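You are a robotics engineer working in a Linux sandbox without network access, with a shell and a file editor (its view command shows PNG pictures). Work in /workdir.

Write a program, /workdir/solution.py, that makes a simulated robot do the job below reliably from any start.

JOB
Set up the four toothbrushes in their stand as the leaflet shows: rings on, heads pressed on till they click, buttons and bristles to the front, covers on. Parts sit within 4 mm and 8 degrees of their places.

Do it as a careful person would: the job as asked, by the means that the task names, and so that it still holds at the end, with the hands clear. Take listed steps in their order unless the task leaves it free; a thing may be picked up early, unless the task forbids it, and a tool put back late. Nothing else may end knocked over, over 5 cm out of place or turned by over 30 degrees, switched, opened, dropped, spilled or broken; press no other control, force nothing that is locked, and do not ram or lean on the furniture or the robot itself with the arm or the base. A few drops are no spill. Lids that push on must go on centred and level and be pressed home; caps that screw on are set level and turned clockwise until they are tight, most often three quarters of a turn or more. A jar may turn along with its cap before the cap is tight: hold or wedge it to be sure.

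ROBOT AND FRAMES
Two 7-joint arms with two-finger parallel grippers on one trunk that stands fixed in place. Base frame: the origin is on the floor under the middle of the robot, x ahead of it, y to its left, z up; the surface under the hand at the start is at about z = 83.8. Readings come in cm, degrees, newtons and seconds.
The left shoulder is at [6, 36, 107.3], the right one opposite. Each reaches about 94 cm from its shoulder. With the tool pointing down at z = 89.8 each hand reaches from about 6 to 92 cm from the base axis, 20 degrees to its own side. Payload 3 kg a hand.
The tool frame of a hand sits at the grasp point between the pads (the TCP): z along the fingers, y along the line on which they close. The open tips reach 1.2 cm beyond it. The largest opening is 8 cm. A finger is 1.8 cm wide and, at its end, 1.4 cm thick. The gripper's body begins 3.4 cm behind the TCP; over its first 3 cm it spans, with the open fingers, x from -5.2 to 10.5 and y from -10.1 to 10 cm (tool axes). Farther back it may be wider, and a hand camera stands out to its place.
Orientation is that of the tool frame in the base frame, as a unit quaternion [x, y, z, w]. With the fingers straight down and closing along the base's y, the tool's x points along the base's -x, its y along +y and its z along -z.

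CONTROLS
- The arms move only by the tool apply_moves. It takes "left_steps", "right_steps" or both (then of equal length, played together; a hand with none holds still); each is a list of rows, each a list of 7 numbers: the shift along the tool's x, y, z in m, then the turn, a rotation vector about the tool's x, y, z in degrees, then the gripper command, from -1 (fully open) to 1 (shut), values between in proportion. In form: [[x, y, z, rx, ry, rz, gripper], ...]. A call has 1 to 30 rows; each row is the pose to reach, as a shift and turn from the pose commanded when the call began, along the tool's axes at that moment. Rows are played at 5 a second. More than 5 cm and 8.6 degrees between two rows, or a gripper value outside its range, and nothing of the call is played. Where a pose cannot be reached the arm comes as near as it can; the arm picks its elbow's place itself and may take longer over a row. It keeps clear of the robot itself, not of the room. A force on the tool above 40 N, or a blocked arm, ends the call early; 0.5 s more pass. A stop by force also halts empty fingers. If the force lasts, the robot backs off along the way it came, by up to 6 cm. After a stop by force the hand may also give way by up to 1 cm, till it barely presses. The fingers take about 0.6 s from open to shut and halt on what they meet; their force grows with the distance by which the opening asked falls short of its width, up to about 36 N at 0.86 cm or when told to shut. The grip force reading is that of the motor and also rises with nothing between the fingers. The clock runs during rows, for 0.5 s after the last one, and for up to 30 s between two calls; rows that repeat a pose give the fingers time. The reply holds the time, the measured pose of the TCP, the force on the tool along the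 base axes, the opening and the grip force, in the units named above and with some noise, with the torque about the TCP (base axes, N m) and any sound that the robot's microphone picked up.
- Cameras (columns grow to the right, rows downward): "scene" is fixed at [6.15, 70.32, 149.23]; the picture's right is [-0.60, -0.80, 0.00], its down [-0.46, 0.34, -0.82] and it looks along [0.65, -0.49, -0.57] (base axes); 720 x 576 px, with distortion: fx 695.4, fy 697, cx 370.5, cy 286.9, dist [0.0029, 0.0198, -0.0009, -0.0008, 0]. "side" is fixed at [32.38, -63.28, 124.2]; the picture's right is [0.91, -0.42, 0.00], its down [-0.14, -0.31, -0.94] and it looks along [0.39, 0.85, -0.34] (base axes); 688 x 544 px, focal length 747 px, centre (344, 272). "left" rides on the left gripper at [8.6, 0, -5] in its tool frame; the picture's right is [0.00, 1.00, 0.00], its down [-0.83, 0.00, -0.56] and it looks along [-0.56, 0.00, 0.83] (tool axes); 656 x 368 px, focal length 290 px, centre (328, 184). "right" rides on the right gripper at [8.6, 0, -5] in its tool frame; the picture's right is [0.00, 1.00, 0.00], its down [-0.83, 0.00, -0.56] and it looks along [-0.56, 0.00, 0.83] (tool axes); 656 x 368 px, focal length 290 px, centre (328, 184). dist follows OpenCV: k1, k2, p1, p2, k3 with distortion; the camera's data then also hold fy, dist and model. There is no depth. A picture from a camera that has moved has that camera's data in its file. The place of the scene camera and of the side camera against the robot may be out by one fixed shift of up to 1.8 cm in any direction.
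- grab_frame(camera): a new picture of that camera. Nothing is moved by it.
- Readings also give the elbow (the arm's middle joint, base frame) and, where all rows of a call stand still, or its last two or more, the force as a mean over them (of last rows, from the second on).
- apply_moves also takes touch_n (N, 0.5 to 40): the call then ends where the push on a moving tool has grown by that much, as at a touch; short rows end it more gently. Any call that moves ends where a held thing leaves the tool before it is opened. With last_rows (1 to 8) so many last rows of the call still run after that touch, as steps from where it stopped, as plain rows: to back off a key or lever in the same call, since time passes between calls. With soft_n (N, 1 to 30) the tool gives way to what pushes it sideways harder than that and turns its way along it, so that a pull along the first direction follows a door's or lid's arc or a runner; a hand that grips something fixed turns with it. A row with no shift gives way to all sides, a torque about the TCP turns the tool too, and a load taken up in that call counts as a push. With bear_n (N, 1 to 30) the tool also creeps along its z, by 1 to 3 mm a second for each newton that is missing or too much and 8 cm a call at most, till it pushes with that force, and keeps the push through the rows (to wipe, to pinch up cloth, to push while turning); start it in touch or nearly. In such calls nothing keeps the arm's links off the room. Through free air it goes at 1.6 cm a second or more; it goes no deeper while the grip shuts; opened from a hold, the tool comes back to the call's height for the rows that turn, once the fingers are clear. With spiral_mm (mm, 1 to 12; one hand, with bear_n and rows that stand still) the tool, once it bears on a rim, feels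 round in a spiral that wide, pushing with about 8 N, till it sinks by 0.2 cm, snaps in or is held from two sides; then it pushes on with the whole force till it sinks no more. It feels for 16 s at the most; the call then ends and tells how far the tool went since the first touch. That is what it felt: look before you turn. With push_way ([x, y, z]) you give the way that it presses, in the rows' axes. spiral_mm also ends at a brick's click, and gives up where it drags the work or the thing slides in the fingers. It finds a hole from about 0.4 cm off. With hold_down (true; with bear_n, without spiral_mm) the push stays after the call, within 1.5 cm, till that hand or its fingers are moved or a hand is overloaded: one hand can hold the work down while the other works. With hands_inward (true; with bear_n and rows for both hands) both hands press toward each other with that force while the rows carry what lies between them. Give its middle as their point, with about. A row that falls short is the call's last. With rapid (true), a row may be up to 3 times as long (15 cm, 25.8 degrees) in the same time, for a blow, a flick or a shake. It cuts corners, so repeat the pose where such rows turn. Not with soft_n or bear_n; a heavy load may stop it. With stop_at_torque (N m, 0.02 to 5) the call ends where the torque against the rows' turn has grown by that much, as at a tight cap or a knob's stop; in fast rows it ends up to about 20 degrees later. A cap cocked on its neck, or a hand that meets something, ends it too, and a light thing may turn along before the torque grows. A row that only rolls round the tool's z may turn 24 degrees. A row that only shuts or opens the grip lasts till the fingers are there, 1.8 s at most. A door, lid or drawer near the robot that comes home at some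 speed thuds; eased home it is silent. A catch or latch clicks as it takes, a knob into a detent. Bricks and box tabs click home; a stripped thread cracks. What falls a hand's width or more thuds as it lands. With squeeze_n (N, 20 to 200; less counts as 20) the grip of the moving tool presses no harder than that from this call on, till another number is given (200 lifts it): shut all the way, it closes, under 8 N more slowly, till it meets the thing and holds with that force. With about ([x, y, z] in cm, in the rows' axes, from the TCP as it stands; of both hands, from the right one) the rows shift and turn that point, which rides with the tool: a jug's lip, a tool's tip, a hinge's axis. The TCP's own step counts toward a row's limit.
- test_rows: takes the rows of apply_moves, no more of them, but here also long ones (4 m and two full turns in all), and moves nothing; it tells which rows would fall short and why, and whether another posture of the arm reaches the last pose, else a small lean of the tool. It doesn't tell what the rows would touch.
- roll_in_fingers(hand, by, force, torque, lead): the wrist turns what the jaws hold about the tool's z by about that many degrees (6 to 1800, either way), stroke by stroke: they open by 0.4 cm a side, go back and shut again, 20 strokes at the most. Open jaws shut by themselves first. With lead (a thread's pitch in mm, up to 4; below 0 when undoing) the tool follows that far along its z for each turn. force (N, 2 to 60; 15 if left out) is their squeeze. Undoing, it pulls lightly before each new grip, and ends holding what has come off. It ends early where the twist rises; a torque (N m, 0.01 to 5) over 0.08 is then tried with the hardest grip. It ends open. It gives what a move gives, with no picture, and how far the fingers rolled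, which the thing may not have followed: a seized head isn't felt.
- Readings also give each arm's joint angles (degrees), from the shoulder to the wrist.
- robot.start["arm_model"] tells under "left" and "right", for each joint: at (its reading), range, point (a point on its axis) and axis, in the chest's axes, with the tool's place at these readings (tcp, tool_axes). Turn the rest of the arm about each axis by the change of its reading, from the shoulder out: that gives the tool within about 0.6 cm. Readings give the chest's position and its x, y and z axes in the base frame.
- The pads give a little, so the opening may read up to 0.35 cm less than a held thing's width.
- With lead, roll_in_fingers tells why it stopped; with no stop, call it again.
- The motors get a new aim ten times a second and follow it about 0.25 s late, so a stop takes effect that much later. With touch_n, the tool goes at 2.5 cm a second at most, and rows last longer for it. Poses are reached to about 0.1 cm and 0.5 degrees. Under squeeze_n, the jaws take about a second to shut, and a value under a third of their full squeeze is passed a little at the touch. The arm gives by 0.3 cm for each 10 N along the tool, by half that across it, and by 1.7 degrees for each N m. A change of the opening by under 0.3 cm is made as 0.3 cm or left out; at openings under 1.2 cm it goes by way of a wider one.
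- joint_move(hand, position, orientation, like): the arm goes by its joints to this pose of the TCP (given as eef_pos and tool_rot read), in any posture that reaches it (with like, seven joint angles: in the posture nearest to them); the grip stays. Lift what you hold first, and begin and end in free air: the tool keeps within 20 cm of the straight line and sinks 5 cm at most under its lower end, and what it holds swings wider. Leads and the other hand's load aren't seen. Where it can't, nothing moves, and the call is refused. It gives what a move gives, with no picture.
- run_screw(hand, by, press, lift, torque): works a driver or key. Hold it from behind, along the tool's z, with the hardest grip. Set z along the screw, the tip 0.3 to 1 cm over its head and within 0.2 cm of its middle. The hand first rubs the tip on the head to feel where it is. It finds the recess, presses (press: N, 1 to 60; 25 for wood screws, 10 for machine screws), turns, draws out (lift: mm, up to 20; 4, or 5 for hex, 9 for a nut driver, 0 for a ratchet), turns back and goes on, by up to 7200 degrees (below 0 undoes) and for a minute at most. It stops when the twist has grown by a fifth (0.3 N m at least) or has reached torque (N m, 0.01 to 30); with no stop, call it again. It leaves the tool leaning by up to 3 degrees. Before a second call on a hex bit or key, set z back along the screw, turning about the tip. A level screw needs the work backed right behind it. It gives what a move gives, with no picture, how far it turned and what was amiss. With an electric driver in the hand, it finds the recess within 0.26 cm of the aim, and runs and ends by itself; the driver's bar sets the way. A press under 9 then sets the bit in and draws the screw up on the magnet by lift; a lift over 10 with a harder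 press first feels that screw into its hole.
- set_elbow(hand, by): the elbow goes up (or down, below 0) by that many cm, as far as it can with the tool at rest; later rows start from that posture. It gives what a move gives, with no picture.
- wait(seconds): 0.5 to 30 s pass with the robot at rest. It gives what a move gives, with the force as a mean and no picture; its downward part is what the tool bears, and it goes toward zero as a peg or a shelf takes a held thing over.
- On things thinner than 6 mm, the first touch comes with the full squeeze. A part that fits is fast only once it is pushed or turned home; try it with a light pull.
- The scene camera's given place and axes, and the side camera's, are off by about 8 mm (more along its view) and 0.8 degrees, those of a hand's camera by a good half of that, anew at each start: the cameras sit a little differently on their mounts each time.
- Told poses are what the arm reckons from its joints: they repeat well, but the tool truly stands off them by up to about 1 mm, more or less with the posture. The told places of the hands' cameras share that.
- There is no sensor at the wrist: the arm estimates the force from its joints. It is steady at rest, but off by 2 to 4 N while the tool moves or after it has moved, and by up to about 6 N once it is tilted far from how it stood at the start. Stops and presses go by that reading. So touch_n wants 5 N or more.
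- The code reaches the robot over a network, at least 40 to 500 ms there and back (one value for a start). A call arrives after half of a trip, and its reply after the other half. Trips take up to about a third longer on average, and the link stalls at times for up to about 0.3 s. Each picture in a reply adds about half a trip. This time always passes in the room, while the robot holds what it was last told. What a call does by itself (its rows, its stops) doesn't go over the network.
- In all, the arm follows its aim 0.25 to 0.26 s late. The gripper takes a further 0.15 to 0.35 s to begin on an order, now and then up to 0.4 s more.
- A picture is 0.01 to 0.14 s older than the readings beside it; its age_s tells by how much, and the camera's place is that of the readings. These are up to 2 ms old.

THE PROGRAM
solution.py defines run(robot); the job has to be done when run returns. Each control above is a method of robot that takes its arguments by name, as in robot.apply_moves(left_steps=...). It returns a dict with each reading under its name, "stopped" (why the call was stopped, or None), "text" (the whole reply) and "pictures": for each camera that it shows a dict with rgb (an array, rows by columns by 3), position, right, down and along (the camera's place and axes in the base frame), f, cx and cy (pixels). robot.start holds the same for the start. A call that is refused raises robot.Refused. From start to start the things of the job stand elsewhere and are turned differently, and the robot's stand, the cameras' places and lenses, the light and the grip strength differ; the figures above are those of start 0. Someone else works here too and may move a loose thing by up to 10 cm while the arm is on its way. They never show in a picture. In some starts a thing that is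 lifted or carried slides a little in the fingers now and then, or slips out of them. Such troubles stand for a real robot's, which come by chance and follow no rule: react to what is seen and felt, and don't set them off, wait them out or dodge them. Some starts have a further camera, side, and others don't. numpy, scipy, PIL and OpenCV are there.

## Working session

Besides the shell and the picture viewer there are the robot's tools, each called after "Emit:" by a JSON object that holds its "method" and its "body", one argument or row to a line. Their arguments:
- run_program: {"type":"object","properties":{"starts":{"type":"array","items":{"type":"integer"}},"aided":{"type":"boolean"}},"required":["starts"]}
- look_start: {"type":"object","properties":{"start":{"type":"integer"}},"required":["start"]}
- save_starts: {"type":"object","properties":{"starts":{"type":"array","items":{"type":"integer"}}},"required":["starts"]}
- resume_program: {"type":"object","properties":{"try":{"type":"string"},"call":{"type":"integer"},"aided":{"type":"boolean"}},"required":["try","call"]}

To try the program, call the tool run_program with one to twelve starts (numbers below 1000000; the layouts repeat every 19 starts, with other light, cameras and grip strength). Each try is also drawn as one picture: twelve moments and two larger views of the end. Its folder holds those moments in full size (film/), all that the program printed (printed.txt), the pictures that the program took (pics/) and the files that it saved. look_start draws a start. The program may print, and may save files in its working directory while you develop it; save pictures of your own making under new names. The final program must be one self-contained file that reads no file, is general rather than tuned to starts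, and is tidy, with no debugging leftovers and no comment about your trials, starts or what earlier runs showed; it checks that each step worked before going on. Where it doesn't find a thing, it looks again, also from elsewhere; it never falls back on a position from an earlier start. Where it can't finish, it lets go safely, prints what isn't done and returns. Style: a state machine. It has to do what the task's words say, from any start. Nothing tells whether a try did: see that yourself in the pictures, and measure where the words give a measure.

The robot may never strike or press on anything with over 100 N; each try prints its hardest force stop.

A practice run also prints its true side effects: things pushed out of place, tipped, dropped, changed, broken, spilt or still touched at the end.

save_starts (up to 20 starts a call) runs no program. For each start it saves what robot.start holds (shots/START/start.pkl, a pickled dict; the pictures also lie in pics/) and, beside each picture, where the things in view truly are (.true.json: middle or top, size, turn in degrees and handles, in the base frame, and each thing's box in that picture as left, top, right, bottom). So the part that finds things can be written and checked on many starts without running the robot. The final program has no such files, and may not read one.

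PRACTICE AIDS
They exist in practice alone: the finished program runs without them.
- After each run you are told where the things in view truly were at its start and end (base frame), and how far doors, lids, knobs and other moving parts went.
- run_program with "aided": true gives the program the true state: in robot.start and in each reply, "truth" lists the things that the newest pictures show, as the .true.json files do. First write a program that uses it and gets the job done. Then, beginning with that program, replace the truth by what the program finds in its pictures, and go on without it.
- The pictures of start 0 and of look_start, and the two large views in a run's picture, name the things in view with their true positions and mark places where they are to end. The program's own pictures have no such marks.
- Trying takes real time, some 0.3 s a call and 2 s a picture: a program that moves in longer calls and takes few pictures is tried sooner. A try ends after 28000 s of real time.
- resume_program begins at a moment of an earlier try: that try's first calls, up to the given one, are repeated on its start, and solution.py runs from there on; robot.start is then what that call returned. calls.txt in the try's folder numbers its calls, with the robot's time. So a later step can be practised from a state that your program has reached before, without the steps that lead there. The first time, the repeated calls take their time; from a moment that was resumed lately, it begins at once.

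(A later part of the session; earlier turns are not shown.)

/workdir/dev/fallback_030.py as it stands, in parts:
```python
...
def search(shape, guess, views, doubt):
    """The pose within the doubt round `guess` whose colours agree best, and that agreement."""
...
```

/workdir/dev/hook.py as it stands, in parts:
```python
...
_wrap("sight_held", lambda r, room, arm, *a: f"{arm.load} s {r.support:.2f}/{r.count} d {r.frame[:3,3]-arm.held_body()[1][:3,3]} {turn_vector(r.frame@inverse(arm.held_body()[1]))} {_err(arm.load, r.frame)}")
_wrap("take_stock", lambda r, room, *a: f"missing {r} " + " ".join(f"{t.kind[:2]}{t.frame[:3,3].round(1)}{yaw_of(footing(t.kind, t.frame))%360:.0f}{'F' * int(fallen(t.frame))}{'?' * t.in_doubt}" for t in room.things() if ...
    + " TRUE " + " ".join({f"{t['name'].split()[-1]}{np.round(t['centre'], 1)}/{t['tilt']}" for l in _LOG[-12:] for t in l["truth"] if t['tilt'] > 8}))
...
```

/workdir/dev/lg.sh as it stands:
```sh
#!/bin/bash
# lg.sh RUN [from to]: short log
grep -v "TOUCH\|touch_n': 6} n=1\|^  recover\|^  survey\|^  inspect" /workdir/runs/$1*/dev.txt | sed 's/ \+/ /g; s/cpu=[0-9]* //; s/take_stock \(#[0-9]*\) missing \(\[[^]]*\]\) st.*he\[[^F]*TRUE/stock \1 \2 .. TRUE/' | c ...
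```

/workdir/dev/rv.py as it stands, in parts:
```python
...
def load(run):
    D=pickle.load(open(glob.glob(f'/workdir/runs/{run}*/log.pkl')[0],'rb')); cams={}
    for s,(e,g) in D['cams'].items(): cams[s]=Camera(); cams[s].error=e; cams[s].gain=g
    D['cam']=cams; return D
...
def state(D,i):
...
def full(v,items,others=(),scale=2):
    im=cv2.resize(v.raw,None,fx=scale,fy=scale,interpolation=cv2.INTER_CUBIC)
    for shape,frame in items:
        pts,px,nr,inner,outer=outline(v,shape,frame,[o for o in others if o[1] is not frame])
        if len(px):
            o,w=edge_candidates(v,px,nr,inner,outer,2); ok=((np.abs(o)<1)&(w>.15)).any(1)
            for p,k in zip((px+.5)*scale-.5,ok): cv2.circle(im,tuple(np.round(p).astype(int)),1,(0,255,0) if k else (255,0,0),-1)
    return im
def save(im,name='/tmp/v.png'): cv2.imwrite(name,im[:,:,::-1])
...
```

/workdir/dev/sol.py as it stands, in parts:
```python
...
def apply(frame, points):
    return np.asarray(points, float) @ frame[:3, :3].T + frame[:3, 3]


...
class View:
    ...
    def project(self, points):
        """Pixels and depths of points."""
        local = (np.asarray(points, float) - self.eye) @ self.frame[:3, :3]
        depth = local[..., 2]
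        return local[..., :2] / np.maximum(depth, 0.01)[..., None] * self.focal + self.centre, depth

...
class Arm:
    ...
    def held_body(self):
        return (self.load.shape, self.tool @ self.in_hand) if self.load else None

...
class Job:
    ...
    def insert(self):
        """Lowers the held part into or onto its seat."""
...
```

```bash
cd /workdir && sed -i "s/'?' \* t.in_doubt/'?' * int(t.in_doubt)/" dev/hook.py && grep -n "== call\|!!" runs/032_start2/dev.txt | cut -c1-150; awk '/== call.*head/{f=1} f' runs/032_start2/dev.txt | grep -v "sight_fitted.*\(ring\|stand\)" | sed 's/ \+/ /g' | cut -c1-230 | head -90
```

```text
3:== call 28 t=57 cpu=43 purple handle at [85.32 47.38 84.62] -> 3  left side 0 pitch 30 cost 1.9
10:== call 45 t=132 cpu=46 pink handle at [85.32 34.18 84.64] -> 2  left side 0 pitch 30 cost 2.5
17:== call 59 t=164 cpu=47 black handle at [85.39 54.   84.64] -> 1  left side 0 pitch 30 cost 2.5
24:== call 74 t=199 cpu=48 teal handle at [85.31 40.78 84.64] -> 0  left side 0 pitch 20 cost 2.2
32:== call 90 t=231 cpu=53 orange ring at [76.33 40.87 84.66] -> 3  left side 0 pitch 25 cost 2.9
39:== call 105 t=269 cpu=61 red ring at [74.79 32.91 84.62] -> 1  left side 0 pitch 20 cost 2.7
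46:== call 118 t=298 cpu=65 green ring at [76.44 54.08 84.6 ] -> 2  left side 0 pitch 20 cost 2.5
53:== call 133 t=334 cpu=69 yellow ring at [76.36 47.47 84.65] -> 0  left side 0 pitch 10 cost 1.9
60:== call 148 t=364 cpu=73 head at [ 80.73 -22.42  84.61] -> 0 [75.  11.  83.8] right side 22 pitch 25 cost 6.9
66:== call 162 t=400 cpu=74 head at [75.  11.  83.8] -> 0  left side -22 pitch 25 cost 2.4
75:== call 179 t=443 cpu=79 head at [ 81.12 -15.86  84.6 ] -> 2 [75.   6.  83.8] right side 22 pitch 20 cost 8.1
81:== call 193 t=477 cpu=81 head at [75.   6.  83.8] -> 2  left side 22 pitch 30 cost 3.6
94:== call 219 t=530 cpu=105 head at [81.77 -2.69 84.64] -> 1 [71.   7.  83.8] right side 22 pitch 10 cost 12.5
100:== call 234 t=585 cpu=107 head at [71.   7.  83.8] -> 1  left side -68 pitch 10 cost 5.2
109:== call 252 t=629 cpu=110 head at [81.44 -9.24 84.61] -> 3  right side 22 pitch 35 cost 7.7
120:  !! twist Setback("the right arm didn't get through: it fell short")
138:== call 305 t=768 cpu=145 cover at [ 71.73 -21.94  84.58] -> 3  left side 0 pitch 35 cost 7.0
151:  !! insert Setback("the cover didn't go down to its seat")
163:  !! insert Setback("the cover didn't go down to its seat")
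175:  !! insert Setback("the cover didn't go down to its seat")
183:  !! survey TypeError("can't multiply sequence by non-int of type 'numpy.bool'")
== call 148 t=364 cpu=73 head at [ 80.73 -22.42 84.61] -> 0 [75. 11. 83.8] right side 22 pitch 25 cost 6.9
 sight_loose #36 head d [ 0.13 0.06 -0.04] -1 
 play t=383.2 {'touch_n': 6} n=17 at [ 80.88 -22.39 89.21] left [ 0.01 -0.03 0.04] F [ 0.9 -1.1 1.2] gap 3.35 heard '' 
 sight_held #37 head s 0.85/87 d [-0.04 0.03 0.02] [-0.06 0.01 -0. ] 
 put_down
 play t=397.0 {'touch_n': 5} n=4 at [75. 11.09 88.39] left [-0.04 0.13 0.48] F [ 1.2 -3.4 1.5] gap 0.67 heard '' row 4 (right hand): TOUCH
== call 162 t=400 cpu=74 head at [75. 11. 83.8] -> 0 left side -22 pitch 25 cost 2.4
 sight_loose #38 head d [-0.26 -0.08 -0.04] -2 
 play t=421.2 {'touch_n': 6} n=17 at [74.74 10.96 88.37] left [0. 0.04 0.01] F [-0.4 -0.3 0.1] gap 3.34 heard '' 
 sight_held #39 head s 0.82/92 d [ 0.04 -0.19 0.02] [-0.52 -0.56 -0. ] 
 sight_fitted #39 teal handle s 0.82/170 own 0.79 b 0.88 d [ 0.03 -0.11 -0.03] -1 err [-0.02 -0.2 0.02] -2 lean 0.3/0
 play t=434.7 {'touch_n': 6} n=9 at [ 80.48 23.34 103.24] left [ 0.01 -0.05 1.17] F [-1.1 -0.5 -0.6] gap 0.67 heard '' row 7 (left hand): TOUCH
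 play t=439.3 {'touch_n': 30} n=20 at [ 80.52 23.4 102.07] left [0.05 0.01 1.8 ] F [-3.7 -1.2 27.2] gap 0.67 heard 'snap' 
 play t=440.2 {} n=2 at [ 80.47 23.43 102.09] left [-0.05 0.03 -1.63] F [-0.4 -1.1 6.6] gap 0.67 heard '' 
 sight_fitted #40 head s 0.92/179 own 0.94 b 0.00 d [ 0.02 -0.04 -0.04] -1 
== call 179 t=443 cpu=79 head at [ 81.12 -15.86 84.6 ] -> 2 [75. 6. 83.8] right side 22 pitch 20 cost 8.1
 sight_loose #41 head d [ 0.17 -0.03 -0.04] 2 err [ 0.28 -0.17 -0.04] 1 lean 0.3/0
 play t=462.3 {'touch_n': 6} n=17 at [ 81.25 -15.9 89.18] left [-0.03 -0.04 0.02] F [ 0.9 -0.5 1.5] gap 3.37 heard '' 
 sight_held #42 head s 0.84/83 d [-0.04 0.03 0.02] [-0.03 0.03 -0. ] err [ 0.31 -0.02 -0.07] 1 lean 0.5/0
 put_down
 play t=473.8 {'touch_n': 5} n=4 at [75.02 6.01 88.39] left [-0.01 0.04 0.49] F [ 3.2 -1.9 0.6] gap 0.67 heard '' row 4 (right hand): TOUCH
== call 193 t=477 cpu=81 head at [75. 6. 83.8] -> 2 left side 22 pitch 30 cost 3.6
 sight_loose #43 head d [-0.39 -0.18 0.03] 2 err [-0.06 -0.18 0.02] 3 lean 0.4/0
 play t=499.9 {'touch_n': 6} n=17 at [74.62 5.84 88.37] left [-0.02 0.02 -0.05] F [-1. -0.7 0.2] gap 3.37 heard '' 
 play t=501.1 {} n=3 at [74.71 5.8 88.49] left [ 0.09 -0.04 0.12] F [ 0.4 -3.2 1.8] gap 0.6 heard '' row 1 (left hand): the force on the tool passed its limit at 40 N (the readings are from a
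 sight_held #44 head s 0.91/87 d [ 0.19 0.02 -0.03] [ 0.35 -1.06 0. ] err [-0.2 -0.19 0.1 ] -4 lean 1.3/1
 sight_fitted #44 pink handle s 0.86/160 own 0.88 b 0.90 d [-0.03 0.06 -0.05] 2 err [ 0.03 -0.14 0. ] -0 lean 0.1/0
 play t=511.7 {'touch_n': 6} n=9 at [ 82.15 13.27 102.83] left [ 0.01 -0.08 0.8 ] F [ 1.1 -0.3 2.4] gap 0.6 heard '' row 8 (left hand): TOUCH
 play t=515.8 {'touch_n': 30} n=18 at [ 82.12 13.22 102.18] left [-0.02 -0.13 1.95] F [-1.6 0.7 27.6] gap 0.6 heard 'snap' 
 play t=516.8 {} n=2 at [ 82.16 13.34 102.24] left [ 0.04 0.12 -1.74] F [-0.9 -1.6 4.8] gap 0.6 heard '' 
 sight_fitted #45 head s 0.89/184 own 0.91 b 0.00 d [-0. -0. 0.02] 5 err [ 0.09 -0.15 0.02] 1 lean 0.9/1
 twist
 play t=524.7 {'touch_n': 6} n=17 at [ 82.33 13.4 102.01] left [ 0.09 0.04 -0.02] F [-0.9 0.6 0.1] gap 3.0 heard '' 
 sight_fitted #46 head s 0.90/191 own 0.93 b 0.00 d [-0.11 -0.02 0.02] 0 err [ 0.07 -0.06 0.02] 2 lean 0.7/1
== call 219 t=530 cpu=105 head at [81.77 -2.69 84.64] -> 1 [71. 7. 83.8] right side 22 pitch 10 cost 12.5
 sight_loose #47 head d [ 0.08 0.06 -0.03] 2 err [ 0.25 -0.03 0.01] 1 lean 0.1/0
 play t=572.8 {'touch_n': 6} n=17 at [81.82 -2.59 89.23] left [-0.03 0.04 0.02] F [ 1. -1.2 0.5] gap 3.37 heard '' 
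 sight_held #48 head s 0.89/74 d [-0. -0.02 -0.05] [-0.21 -0.19 -0. ] err [ 0.26 0.11 -0.06] 1 lean 0.1/0
 put_down
 play t=582.3 {'touch_n': 5} n=4 at [71.01 7. 88.41] left [-0.01 -0.01 0.45] F [ 0.2 -2.3 1.5] gap 0.67 heard '' row 4 (right hand): TOUCH
== call 234 t=585 cpu=107 head at [71. 7. 83.8] -> 1 left side -68 pitch 10 cost 5.2
 sight_loose #49 head d [-0.2 -0.19 -0.02] -0 err [-0.01 -0.09 -0.02] -0 lean 0.2/0
 play t=607.2 {'touch_n': 6} n=17 at [70.81 6.77 88.43] left [ 0.03 -0.04 0.05] F [-0.4 0.8 2.1] gap 3.41 heard '' 
 sight_held #50 head s 0.72/81 d [-0.11 -0.06 -0.04] [-0.29 0.45 -0. ] err [ 0.09 -0.18 -0.03] 0 lean 0.6/0
 sight_fitted #50 black handle s 0.63/111 own 0.55 b 0.31 d [-0.01 0.03 -0.04] -0 err [-0.12 -0.16 0.01] 1 lean 0.1/0
 play t=620.3 {'touch_n': 6} n=9 at [ 81.4 18.26 103.34] left [ 0.03 -0.01 1.19] F [-0.2 -1.7 -2. ] gap 0.66 heard '' row 7 (left hand): TOUCH
 play t=624.9 {'touch_n': 30} n=20 at [ 81.42 18.3 102.15] left [0.05 0.03 1.8 ] F [-1.4 -1.2 24.2] gap 0.66 heard 'snap' 
 play t=625.8 {} n=2 at [ 81.41 18.29 102.16] left [-0.01 -0.01 -1.64] F [ 0.4 -1.3 3.8] gap 0.66 heard '' 
 sight_fitted #51 head s 0.92/155 own 0.93 b 0.00 d [ 0.08 0.01 -0.05] -0 err [ 0.05 -0.18 -0.05] 0 lean 0.5/0
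== call 252 t=629 cpu=110 head at [81.44 -9.24 84.61] -> 3 right side 22 pitch 35 cost 7.7
 sight_loose #52 head d [ 0.06 0.12 -0.01] -3 err [ 0.2 0.1 -0. ] 2 lean 0.3/0
 play t=647.8 {'touch_n': 6} n=17 at [81.48 -9.09 89.17] left [-0.02 0. -0.03] F [-0.1 -1.5 1.4] gap 3.37 heard '' 
 sight_held #53 head s 0.95/99 d [-0.02 0.1 -0.08] [ 0.43 -0.32 -0. ] err [ 0.48 0.14 -0.03] 36 lean 0.7/3
 sight_fitted #53 purple handle s 0.90/146 own 0.98 b 0.76 d [ 0.21 0.22 -0.05] -1 err [0.18 0.08 0. ] -1 lean 0.2/0
 play t=661.4 {'touch_n': 6} n=9 at [ 83.24 8.53 103.41] left [0.04 0.02 1.31] F [ 2.6 -1.3 -0.3] gap 0.7 heard '' row 6 (right hand): TOUCH
 play t=666.2 {'touch_n': 30} n=21 at [ 83.19 8.52 102.1 ] left [-0.01 0.01 1.8 ] F [ 2. -2. 21.4] gap 0.69 heard 'snap' 
 play t=667.2 {} n=2 at [ 83.18 8.53 102.12] left [-0.01 0.01 -1.63] F [ 2.8 -3.8 2.6] gap 0.69 heard '' 
 sight_fitted #54 head s 0.77/206 own 0.98 b 0.00 d [ 0.21 0.01 -0.05] -36 err [ 0.46 0.09 -0.05] 1 lean 0.0/2
 twist
 REACH right row 6 (row 6: the arm is stretched; short by 0.3 cm and 7.0 degrees) [38.8, 63.7, -20.8, 31.0, 4.6, 54.9, 25.1] [32.6, -18.41, 114.4]
 !! twist Setback("the right arm didn't get through: it fell short")
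 recover
 survey
 take_stock #66 missing [] co[ 71.7 -21.9 84.6]86 co[ 72.1 -15.3 84.6]87 co[72.4 -8.8 84.6]87 co[72.7 -2.2 84.6]85 TRUE 
 inspect
 sight_fitted #67 purple handle s 0.94/82 own 0.92 b 1.00 d [-0.14 -0.19 -0.03] 2 err [ 0.06 -0.14 0.02] 2 lean 0.0/0
 sight_fitted #67 pink handle s 1.00/75 own 1.00 b 1.00 d [0.03 0.01 0.03] -2 err [-0.02 -0.19 0.08] -1 lean 0.1/0
 sight_fitted #67 black handle s 0.88/75 own 0.85 b 0.95 d [ 0.17 0.06 -0.02] -2 err [ 0.01 -0.11 0.03] -1 lean 0.3/0
 sight_fitted #67 teal handle s 0.97/76 own 0.96 b 1.00 d [ 0.1 0.07 -0.01] -1 err [-0.03 -0.15 0.04] -1 lean 0.1/0
 sight_fitted #67 head s 0.84/100 own 0.96 b 0.00 d [-0.1 0.09 0.04] 3 
 sight_fitted #67 head s 0.94/97 own 1.00 b 0.00 d [-0.08 -0.02 0.03] -2 err [ 0.05 -0.08 0.03] 1 lean 0.4/0
 sight_fitted #67 head s 0.96/97 own 1.00 b 0.00 d [-0.07 0.07 0.06] -1 err [-0.07 -0.17 0.06] -0 lean 0.4/0
 sight_fitted #67 head s 0.84/100 own 1.00 b 0.00 d [-0.39 -0.2 -0.02] 3 err [ 0.13 -0.19 -0.02] 5 lean 0.8/2
== call 305 t=768 cpu=145 cover at [ 71.73 -21.94 84.58] -> 3 left side 0 pitch 35 cost 7.0
 sight_loose #68 cover d [-0.02 -0.09 -0.03] 1 err [-0. -0.13 0. ] 0 lean 0.4/0
 play t=779.4 {'touch_n': 6} n=13 at [ 71.68 -22.02 87.04] left [-0.01 0.01 -0. ] F [ 0.7 -1.3 2.2] gap 3.77 heard '' 
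 sight_held #69 cover s 0.96/112 d [ 0. -0.14 0.06] [-0.04 -0.12 0.02] err [-0.03 -0.11 -0.03] 0 lean 0.1/0
 sight_fitted #69 head s 0.84/199 own 0.95 b 0.00 d [-0.38 -0.2 -0.02] -0 err [ 0.12 -0.21 -0.02] 2 lean 1.1/2
 sight_held #70 cover s 0.97/112 d [ 0.02 0. -0. ] [ 0.13 -0.27 0. ] err [ 0.06 -0.15 -0.02] -0 lean 0.3/0
 sight_fitted #70 head s 0.88/197 own 0.94 b 0.00 d [ 0.02 0.15 -0.01] -0 err [ 0.12 -0.19 -0.02] 1 lean 1.1/2
 play t=798.4 {'touch_n': 6} n=9 at [ 82.64 8.54 106.97] left [-0.07 0. 2.1 ] F [-0.6 -1. 2.6] gap 2.22 heard '' row 5 (left hand): TOUCH
 play t=800.2 {'touch_n': 9} n=15 at [ 82.65 8.5 107.02] left [-0.06 -0.04 2.15] F [0.4 0.6 2.9] gap 2.22 heard '' row 7 (left hand): TOUCH
 play t=802.6 {'touch_n': 6} n=8 at [ 82.51 8.6 107.07] left [0.05 0.03 2.2 ] F [ 0.9 -2.4 0.1] gap 2.22 heard '' row 4 (left hand): TOUCH
 play t=804.3 {'touch_n': 9} n=15 at [ 82.54 8.6 107.05] left [0.08 0.03 2.18] F [-0.5 -0.8 0.8] gap 2.22 heard '' row 6 (left hand): TOUCH
 play t=806.5 {'touch_n': 6} n=8 at [ 82.99 8.48 107.15] left [ 0.03 -0.02 2.28] F [-1.4 -1.6 1.2] gap 2.22 heard '' row 4 (left hand): TOUCH
 play t=808.2 {'touch_n': 9} n=16 at [ 82.95 8.45 107.15] left [-0.01 -0.05 2.28] F [-0.4 -2.7 2.9] gap 2.22 heard '' row 5 (left hand): TOUCH
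 !! insert Setback("the cover didn't go down to its seat")
 recover
 regain
 sight_held #71 cover s 0.86/113 d [ 0.03 -0.01 0.01] [ 0.09 -0.34 0.24] err [ 0.08 -0.11 -0.02] 0 lean 0.6/0
```

```bash
cd /workdir && export OMP_NUM_THREADS=1 && cat > /tmp/d3.py <<'E'
import sys; sys.path.insert(0,'/workdir/dev')
from rv import *
D=load('032_start2'); ims=[]
for i in (39,50,53):
    R,a,v=state(D,i); v.load=None; B=[a.held_body()]
    c=v.project(apply(B[0][1],(0,0,4.2)))[0]*3
    for items in ([],B): ims.append(cv2.getRectSubPix(full(v,items,B,3),(420,520),tuple(map(float,c))))
save(np.vstack([np.hstack(ims[0::2]),np.hstack(ims[1::2])]))
E
python3 /tmp/d3.py; grep -n "^25[2-9]\|^26[0-9]" runs/032_start2/calls.txt | head -20 | tr '\n' ';'
```

```text
252:252 628.8 s grab_frame;253:253 634.0 s apply_moves;254:254 634.9 s apply_moves;255:255 641.8 s apply_moves;256:256 642.8 s apply_moves;257:257 642.8 s grab_frame;258:258 643.8 s apply_moves;259:259 647.8 s apply_moves;260:260 649.5 s apply_moves;261:261 650.9 s apply_moves;262:262 657.6 s apply_moves;263:263 658.5 s apply_moves;264:264 658.6 s grab_frame;265:265 659.7 s apply_moves;266:266 661.4 s apply_moves;267:267 666.2 s apply_moves;268:268 667.2 s apply_moves;269:269 668.7 s apply_moves;Traceback (most recent call last):
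  File "/tmp/d3.py", line 6, in <module>
    c=v.project(apply(B[0][1],(0,0,4.2)))[0]*3
                      ~~~~^^^
TypeError: 'NoneType' object is not subscriptable
```

View /tmp/v.png

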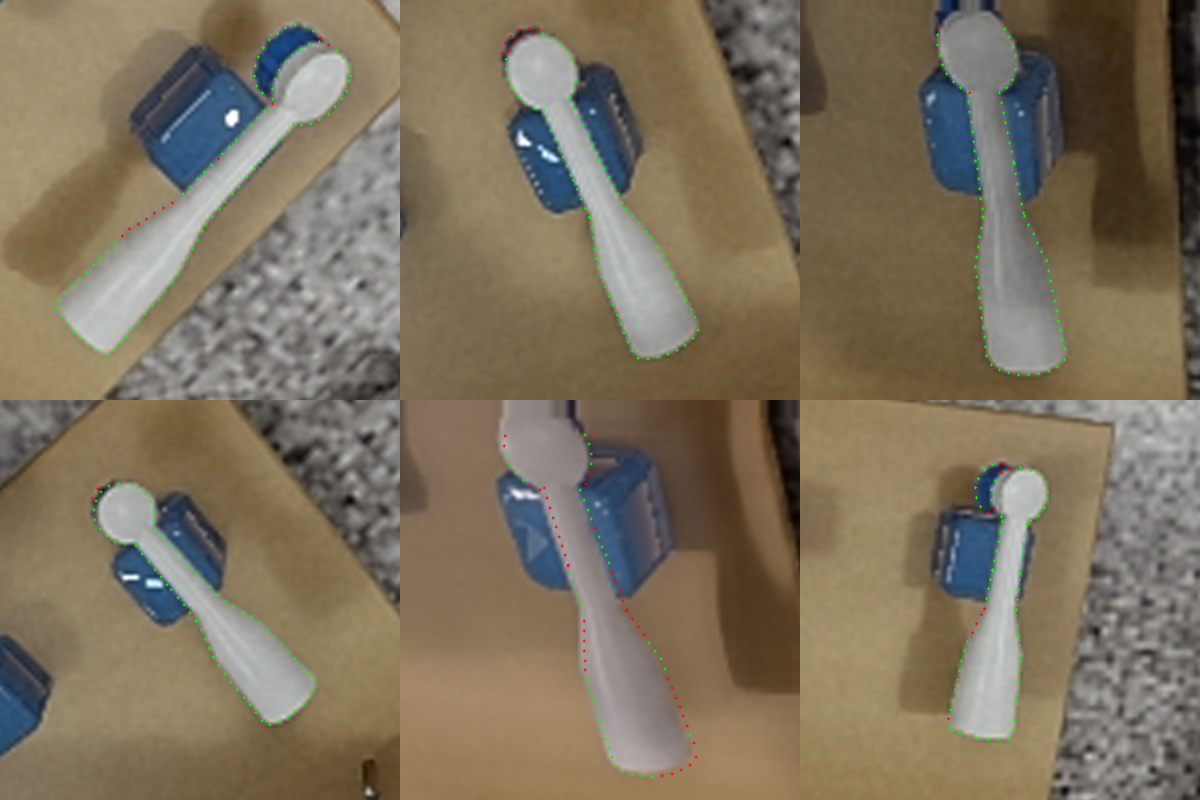

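```bash
cd /workdir && export OMP_NUM_THREADS=1 && sed -i "s|glob.glob(f'/workdir/runs/{run}\*/log.pkl')\[0\]|sorted(glob.glob(f'/workdir/runs/{run}*/log.pkl'))[0]|" dev/rv.py && sed -i 's|/workdir/runs/$1\*/dev.txt|/workdir/runs/$1/dev.txt|' dev/lg.sh && python3 /tmp/d3.py
```

```text
(no output)
```

View /tmp/v.png

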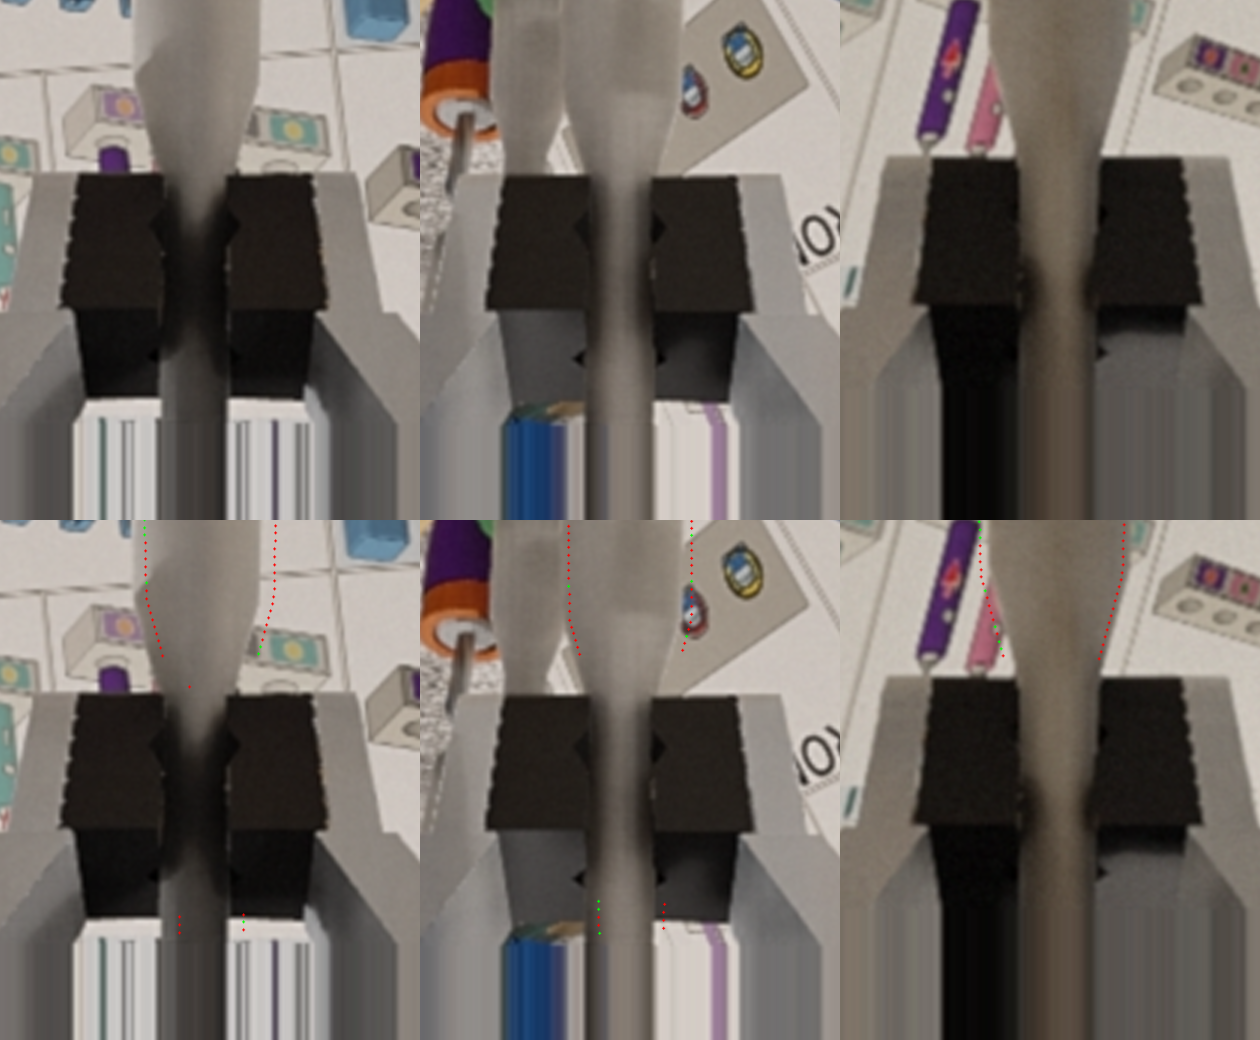

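```bash
cd /workdir && cat > solution.py <<'E'
def run(robot):
    r = robot.grab_frame(camera="right")
    print(robot.start.get("right_finger_gap"), robot.start.get("right_eef_pos"))
    for t in r.get("truth", []):
        if "head" in t["name"]:
            print(t["centre"], t["yaw"], t["tilt"])
E
```

```text
(no output)
```

Emit:
{"method": "resume_program", "body": {
  "try": "032_start2",
  "call": 261,
  "aided": true
}}

```text
start 2: the program ran to its end; ended at 651 s after 1 calls; force stops 1, the hardest at 40 N; side effects: tb head is still touched; picture: runs/033_start2/film.png
truly, at the start (base frame, cm): toothbrush stand middle [81.7, 15.9, 85.6], turned -80.0 degrees; teal toothbrush handle middle [85.4, 40.9, 92.0], turned -90.0 degrees; yellow marker ring middle [76.4, 47.6, 85.0], turned -90.0 degrees; blue brush cover middle [72.7, -2.1, 85.8], turned -93.0 degrees; black toothbrush handle middle [85.4, 54.1, 92.0], turned -90.0 degrees; red marker ring middle [74.8, 33.0, 85.0], turned -53.0 degrees; blue brush cover middle [72.4, -8.7, 85.8], turned -93.0 degrees; pink toothbrush handle middle [85.3, 34.3, 92.0], turned -90.0 degrees; green marker ring middle [76.4, 54.2, 85.0], turned -90.0 degrees; blue brush cover middle [72.0, -15.3, 85.8], turned -93.0 degrees; purple toothbrush handle middle [85.4, 47.5, 92.0], turned -90.0 degrees; orange marker ring middle [76.4, 41.0, 85.0], turned -90.0 degrees; blue brush cover middle [71.7, -21.9, 85.8], turned -93.0 degrees; white brush head middle [81.6, -2.6, 88.2], turned -93.0 degrees; white brush head middle [81.3, -9.2, 88.2], turned -53.0 degrees; white brush head middle [81.0, -15.7, 88.2], turned -123.0 degrees
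truly, at the end (base frame, cm): toothbrush stand middle [81.7, 15.9, 85.6], turned -80.0 degrees; teal toothbrush handle middle [80.5, 23.4, 92.1], turned -81.0 degrees; yellow marker ring middle [80.4, 23.4, 97.1], turned -106.0 degrees; blue brush cover middle [72.7, -2.1, 85.8], turned -93.0 degrees; black toothbrush handle middle [81.4, 18.4, 92.1], turned -80.0 degrees; red marker ring middle [81.4, 18.4, 97.1], turned -89.0 degrees; blue brush cover middle [72.3, -8.7, 85.8], turned -93.0 degrees; pink toothbrush handle middle [82.3, 13.5, 92.1], turned -83.0 degrees; green marker ring middle [82.3, 13.4, 97.1], turned -133.0 degrees; blue brush cover middle [72.0, -15.3, 85.8], turned -93.0 degrees; purple toothbrush handle middle [83.0, 8.5, 92.1], turned -80.0 degrees; orange marker ring middle [83.1, 8.5, 97.1], turned -95.0 degrees; blue brush cover middle [71.7, -21.9, 85.8], turned -93.0 degrees; white brush head middle [81.3, 18.4, 101.1], turned -80.0 degrees; white brush head middle [81.2, -9.3, 91.1], turned -86.0 degrees; white brush head middle [82.2, 13.4, 101.1], turned -80.0 degrees
0.7 [81.49, -9.08, 92.07]
[81.3, 18.4, 101.1] -80.0 0
[81.2, -9.3, 91.1] -86.0 4
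[82.2, 13.4, 101.1] -80.0 0
```

Emit:
{"method": "resume_program", "body": {
  "try": "032_start2",
  "call": 260,
  "aided": true
}}

```text
start 2: the program ran to its end; ended at 650 s after 1 calls; force stops 1, the hardest at 40 N; side effects: tb head is still touched; picture: runs/034_start2/film.png
truly, at the start (base frame, cm): toothbrush stand middle [81.7, 15.9, 85.6], turned -80.0 degrees; teal toothbrush handle middle [85.4, 40.9, 92.0], turned -90.0 degrees; yellow marker ring middle [76.4, 47.6, 85.0], turned -90.0 degrees; blue brush cover middle [72.7, -2.1, 85.8], turned -93.0 degrees; black toothbrush handle middle [85.4, 54.1, 92.0], turned -90.0 degrees; red marker ring middle [74.8, 33.0, 85.0], turned -53.0 degrees; blue brush cover middle [72.4, -8.7, 85.8], turned -93.0 degrees; pink toothbrush handle middle [85.3, 34.3, 92.0], turned -90.0 degrees; green marker ring middle [76.4, 54.2, 85.0], turned -90.0 degrees; blue brush cover middle [72.0, -15.3, 85.8], turned -93.0 degrees; purple toothbrush handle middle [85.4, 47.5, 92.0], turned -90.0 degrees; orange marker ring middle [76.4, 41.0, 85.0], turned -90.0 degrees; blue brush cover middle [71.7, -21.9, 85.8], turned -93.0 degrees; white brush head middle [81.6, -2.6, 88.2], turned -93.0 degrees; white brush head middle [81.3, -9.2, 88.2], turned -53.0 degrees; white brush head middle [81.0, -15.7, 88.2], turned -123.0 degrees
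truly, at the end (base frame, cm): toothbrush stand middle [81.7, 15.9, 85.6], turned -80.0 degrees; teal toothbrush handle middle [80.5, 23.4, 92.1], turned -81.0 degrees; yellow marker ring middle [80.4, 23.4, 97.1], turned -106.0 degrees; blue brush cover middle [72.7, -2.1, 85.8], turned -93.0 degrees; black toothbrush handle middle [81.4, 18.4, 92.1], turned -80.0 degrees; red marker ring middle [81.4, 18.4, 97.1], turned -89.0 degrees; blue brush cover middle [72.4, -8.7, 85.8], turned -93.0 degrees; pink toothbrush handle middle [82.3, 13.5, 92.1], turned -83.0 degrees; green marker ring middle [82.3, 13.4, 97.1], turned -133.0 degrees; blue brush cover middle [72.0, -15.3, 85.8], turned -93.0 degrees; purple toothbrush handle middle [83.0, 8.5, 92.1], turned -80.0 degrees; orange marker ring middle [83.1, 8.5, 97.1], turned -95.0 degrees; blue brush cover middle [71.7, -21.9, 85.8], turned -93.0 degrees; white brush head middle [81.3, 18.4, 101.1], turned -80.0 degrees; white brush head middle [81.2, -9.4, 88.2], turned -86.0 degrees; white brush head middle [82.2, 13.4, 101.1], turned -80.0 degrees
0.7 [81.5, -9.09, 89.23]
[81.3, 18.4, 101.1] -80.0 0
[81.2, -9.4, 88.2] -86.0 4
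[82.2, 13.4, 101.1] -80.0 0
```

Emit:
{"method": "resume_program", "body": {
  "try": "032_start2",
  "call": 259,
  "aided": true
}}

```text
start 2: the program ran to its end; ended at 648 s after 1 calls; force stops 1, the hardest at 40 N; side effects: none; picture: runs/035_start2/film.png
truly, at the start (base frame, cm): toothbrush stand middle [81.7, 15.9, 85.6], turned -80.0 degrees; teal toothbrush handle middle [85.4, 40.9, 92.0], turned -90.0 degrees; yellow marker ring middle [76.4, 47.6, 85.0], turned -90.0 degrees; blue brush cover middle [72.7, -2.1, 85.8], turned -93.0 degrees; black toothbrush handle middle [85.4, 54.1, 92.0], turned -90.0 degrees; red marker ring middle [74.8, 33.0, 85.0], turned -53.0 degrees; blue brush cover middle [72.4, -8.7, 85.8], turned -93.0 degrees; pink toothbrush handle middle [85.3, 34.3, 92.0], turned -90.0 degrees; green marker ring middle [76.4, 54.2, 85.0], turned -90.0 degrees; blue brush cover middle [72.0, -15.3, 85.8], turned -93.0 degrees; purple toothbrush handle middle [85.4, 47.5, 92.0], turned -90.0 degrees; orange marker ring middle [76.4, 41.0, 85.0], turned -90.0 degrees; blue brush cover middle [71.7, -21.9, 85.8], turned -93.0 degrees; white brush head middle [81.6, -2.6, 88.2], turned -93.0 degrees; white brush head middle [81.3, -9.2, 88.2], turned -53.0 degrees; white brush head middle [81.0, -15.7, 88.2], turned -123.0 degrees
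truly, at the end (base frame, cm): toothbrush stand middle [81.7, 15.9, 85.6], turned -80.0 degrees; teal toothbrush handle middle [80.5, 23.4, 92.1], turned -81.0 degrees; yellow marker ring middle [80.4, 23.4, 97.1], turned -106.0 degrees; blue brush cover middle [72.7, -2.1, 85.8], turned -93.0 degrees; black toothbrush handle middle [81.4, 18.4, 92.1], turned -80.0 degrees; red marker ring middle [81.4, 18.4, 97.1], turned -89.0 degrees; blue brush cover middle [72.4, -8.7, 85.8], turned -93.0 degrees; pink toothbrush handle middle [82.3, 13.5, 92.1], turned -83.0 degrees; green marker ring middle [82.3, 13.4, 97.1], turned -133.0 degrees; blue brush cover middle [72.0, -15.3, 85.8], turned -93.0 degrees; purple toothbrush handle middle [83.0, 8.5, 92.1], turned -80.0 degrees; orange marker ring middle [83.1, 8.5, 97.1], turned -95.0 degrees; blue brush cover middle [71.7, -21.9, 85.8], turned -93.0 degrees; white brush head middle [81.3, 18.4, 101.1], turned -80.0 degrees; white brush head middle [81.3, -9.2, 88.2], turned -53.0 degrees; white brush head middle [82.2, 13.4, 101.1], turned -80.0 degrees
3.37 [81.48, -9.09, 89.18]
[81.3, 18.4, 101.1] -80.0 0
[81.3, -9.2, 88.2] -53.0 0
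[82.2, 13.4, 101.1] -80.0 0
```

```bash
cd /workdir && export OMP_NUM_THREADS=1 && cp dev/fallback_030.py solution.py && cat > dev/hg.py <<'E'
"""head grasps in hook logs: hg.py run-globs"""
import sys,re,glob,numpy as np
rows=[]
for g in sys.argv[1:]:
  for f in sorted(glob.glob(f'/workdir/runs/{g}/dev.txt')):
    L=open(f).read().split('== call')
    for b in L[1:]:
        h=b.split('\n')[0]
        if ' head at' not in h or 'FALLEN' in h: continue
        m=re.search(r'(left|right) side (-?\d+) pitch (-?\d+)',h); z=float(re.findall(r'[\d.]+',h.split(' at [')[1])[2])
        lo=re.findall(r'sight_loose.*err \[(.*?)\] (-?\d+)',b); he=re.search(r'sight_held.*err \[(.*?)\] (-?\d+) lean ([\d.]+)/(\d+)',b)
        gap=re.search(r'sight_held[\s\S]*?gap ([\d.]+)',b)
        if m and gap: rows.append((f.split('/')[-2],m[1],int(m[2]),int(m[3]),z>84.2,float(gap[1]),lo[-1] if lo else None,he and (he[1],int(he[2]),float(he[3]),int(he[4])),'passed its limit' in b.split('sight_held')[0]))
print(len(rows),'grasps',sum(r[7] is not None for r in rows),'with truth')
import collections
print('gaps',sorted(collections.Counter(r[5] for r in rows).items()))
print('yaw err',sorted(collections.Counter(abs(r[7][1]) for r in rows if r[7]).items()))
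print('tilt',sorted(collections.Counter(r[7][3] for r in rows if r[7]).items()))
for r in rows:
    if r[8] or not .64<r[5]<.695 or r[7] and (abs(r[7][1])>3 or r[7][3]>1): print(*r)
E
python3 dev/hg.py '02[3-9]*' '03[0-2]*' | sed 's/  */ /g' | cut -c1-260
```

```text
164 grasps 122 with truth
gaps [(0.6, 1), (0.65, 10), (0.66, 39), (0.67, 49), (0.68, 36), (0.69, 1), (0.7, 14), (0.72, 5), (0.73, 1), (0.74, 3), (0.75, 2), (0.76, 3)]
yaw err [(0, 59), (1, 38), (2, 15), (3, 6), (4, 2), (5, 1), (36, 1)]
tilt [(0, 84), (1, 36), (3, 1), (11, 1)]
023_start17 right 22 30 True 0.72 (' 0.2 -0.07 -0.01', '0') (' 0.25 0.12 -0.03', 0, 0.6, 1) False
026_start0 left 22 25 True 0.68 (' 0.17 -0.1 -0.03', '1') ('-0.01 -0.08 0.01', 5, 0.2, 1) False
027_start21 right 68 30 True 0.7 (' 0.15 0.09 -0.03', '1') (' 0.14 -0.02 0.01', 1, 0.1, 0) False
027_start21 left 22 30 False 0.68 (' 0.07 -0.04 -0.06', '1') (' 0.04 0.07 -0. ', 4, 0.7, 0) False
027_start21 right 22 25 True 0.7 None None False
027_start21 right 22 35 True 0.75 (' 0.09 0.12 -0.02', '3') (' 0.16 0.15 -0.05', 3, 1.0, 1) False
027_start23 right 22 25 True 0.66 (' 0.19 -0.05 0.01', '1') (' 0.02 -0.18 0.3 ', -1, 4.2, 11) False
027_start24 left 22 30 True 0.73 None None False
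027_start25 right 22 30 True 0.7 (' 0.13 -0.15 -0. ', '1') (' 0.18 -0.06 -0.04', 1, 0.2, 1) False
028_start29 right 22 30 True 0.7 (' 0.32 -0.03 0.01', '1') (' 0.23 0.08 -0.01', 1, 0.3, 0) False
028_start29 right 22 25 True 0.7 None None False
028_start30 left 22 30 True 0.72 None None False
028_start31 left -22 30 True 0.76 (' 0.17 -0.18 -0.03', '-2') (' 0.24 0.06 -0.1 ', -2, 0.7, 1) False
028_start31 right 22 25 True 0.72 (' 0.21 0.03 -0.04', '2') (' 0.11 0.09 -0.01', 2, 0.7, 1) False
028_start32 right 22 30 True 0.7 (' 0.08 0.12 -0.03', '2') (' 0.17 -0. -0.08', 2, 0.7, 1) False
028_start32 right 22 30 True 0.74 (' 0.22 -0.07 -0.01', '-0') (' 0.14 0. -0.07', 1, 0.8, 1) False
029_start41 right 22 30 True 0.76 (' 0.07 -0.13 -0.03', '-0') (' 0.07 -0.05 -0.02', 1, 1.1, 1) False
029_start43 left 22 30 True 0.74 None None False
029_start43 left -112 -20 True 0.7 (' 0.16 0. -0.04', '-1') (' 0.19 0.07 -0. ', -1, 0.5, 1) False
029_start48 right 22 30 True 0.7 (' 0.31 -0.06 -0.03', '1') (' 0.24 0.07 -0.01', 1, 1.1, 1) False
032_start2 left 22 30 False 0.6 ('-0.06 -0.18 0.02', '3') ('-0.2 -0.19 0.1 ', -4, 1.3, 1) True
032_start2 right 22 35 True 0.7 (' 0.2 0.1 -0. ', '2') (' 0.48 0.14 -0.03', 36, 0.7, 3) False
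032_start21 left 22 30 False 0.72 None None False
032_start21 right 22 35 True 0.7 None None False
032_start40 right 22 25 True 0.7 ('0.12 0.08 0.04', '1') ('0.15 0.06 0.05', 2, 0.7, 0) False
032_start40 right 22 25 True 0.7 (' 0.13 -0.09 -0.01', '1') ('0.11 0.14 0.08', 1, 1.1, 1) False
032_start40 left 22 30 True 0.75 (' 0.32 0.01 -0.03', '1') (' 0.31 0.13 -0.03', 1, 0.8, 1) False
032_start45 right 22 30 True 0.76 (' 0.06 0.34 -0.03', '2') ('0.04 0.14 0.01', 1, 1.2, 1) False
032_start45 right 22 25 True 0.74 None None False
032_start56 right 22 30 True 0.7 (' 0.17 -0.04 -0.02', '1') (' 0.1 0.03 -0.05', 1, 1.2, 0) False
032_start56 right 22 30 True 0.7 None None False
032_start7 right 22 30 True 0.72 (' 0.11 0.26 -0.05', '1') (' 0.12 0.11 -0.02', 1, 1.1, 1) False
```

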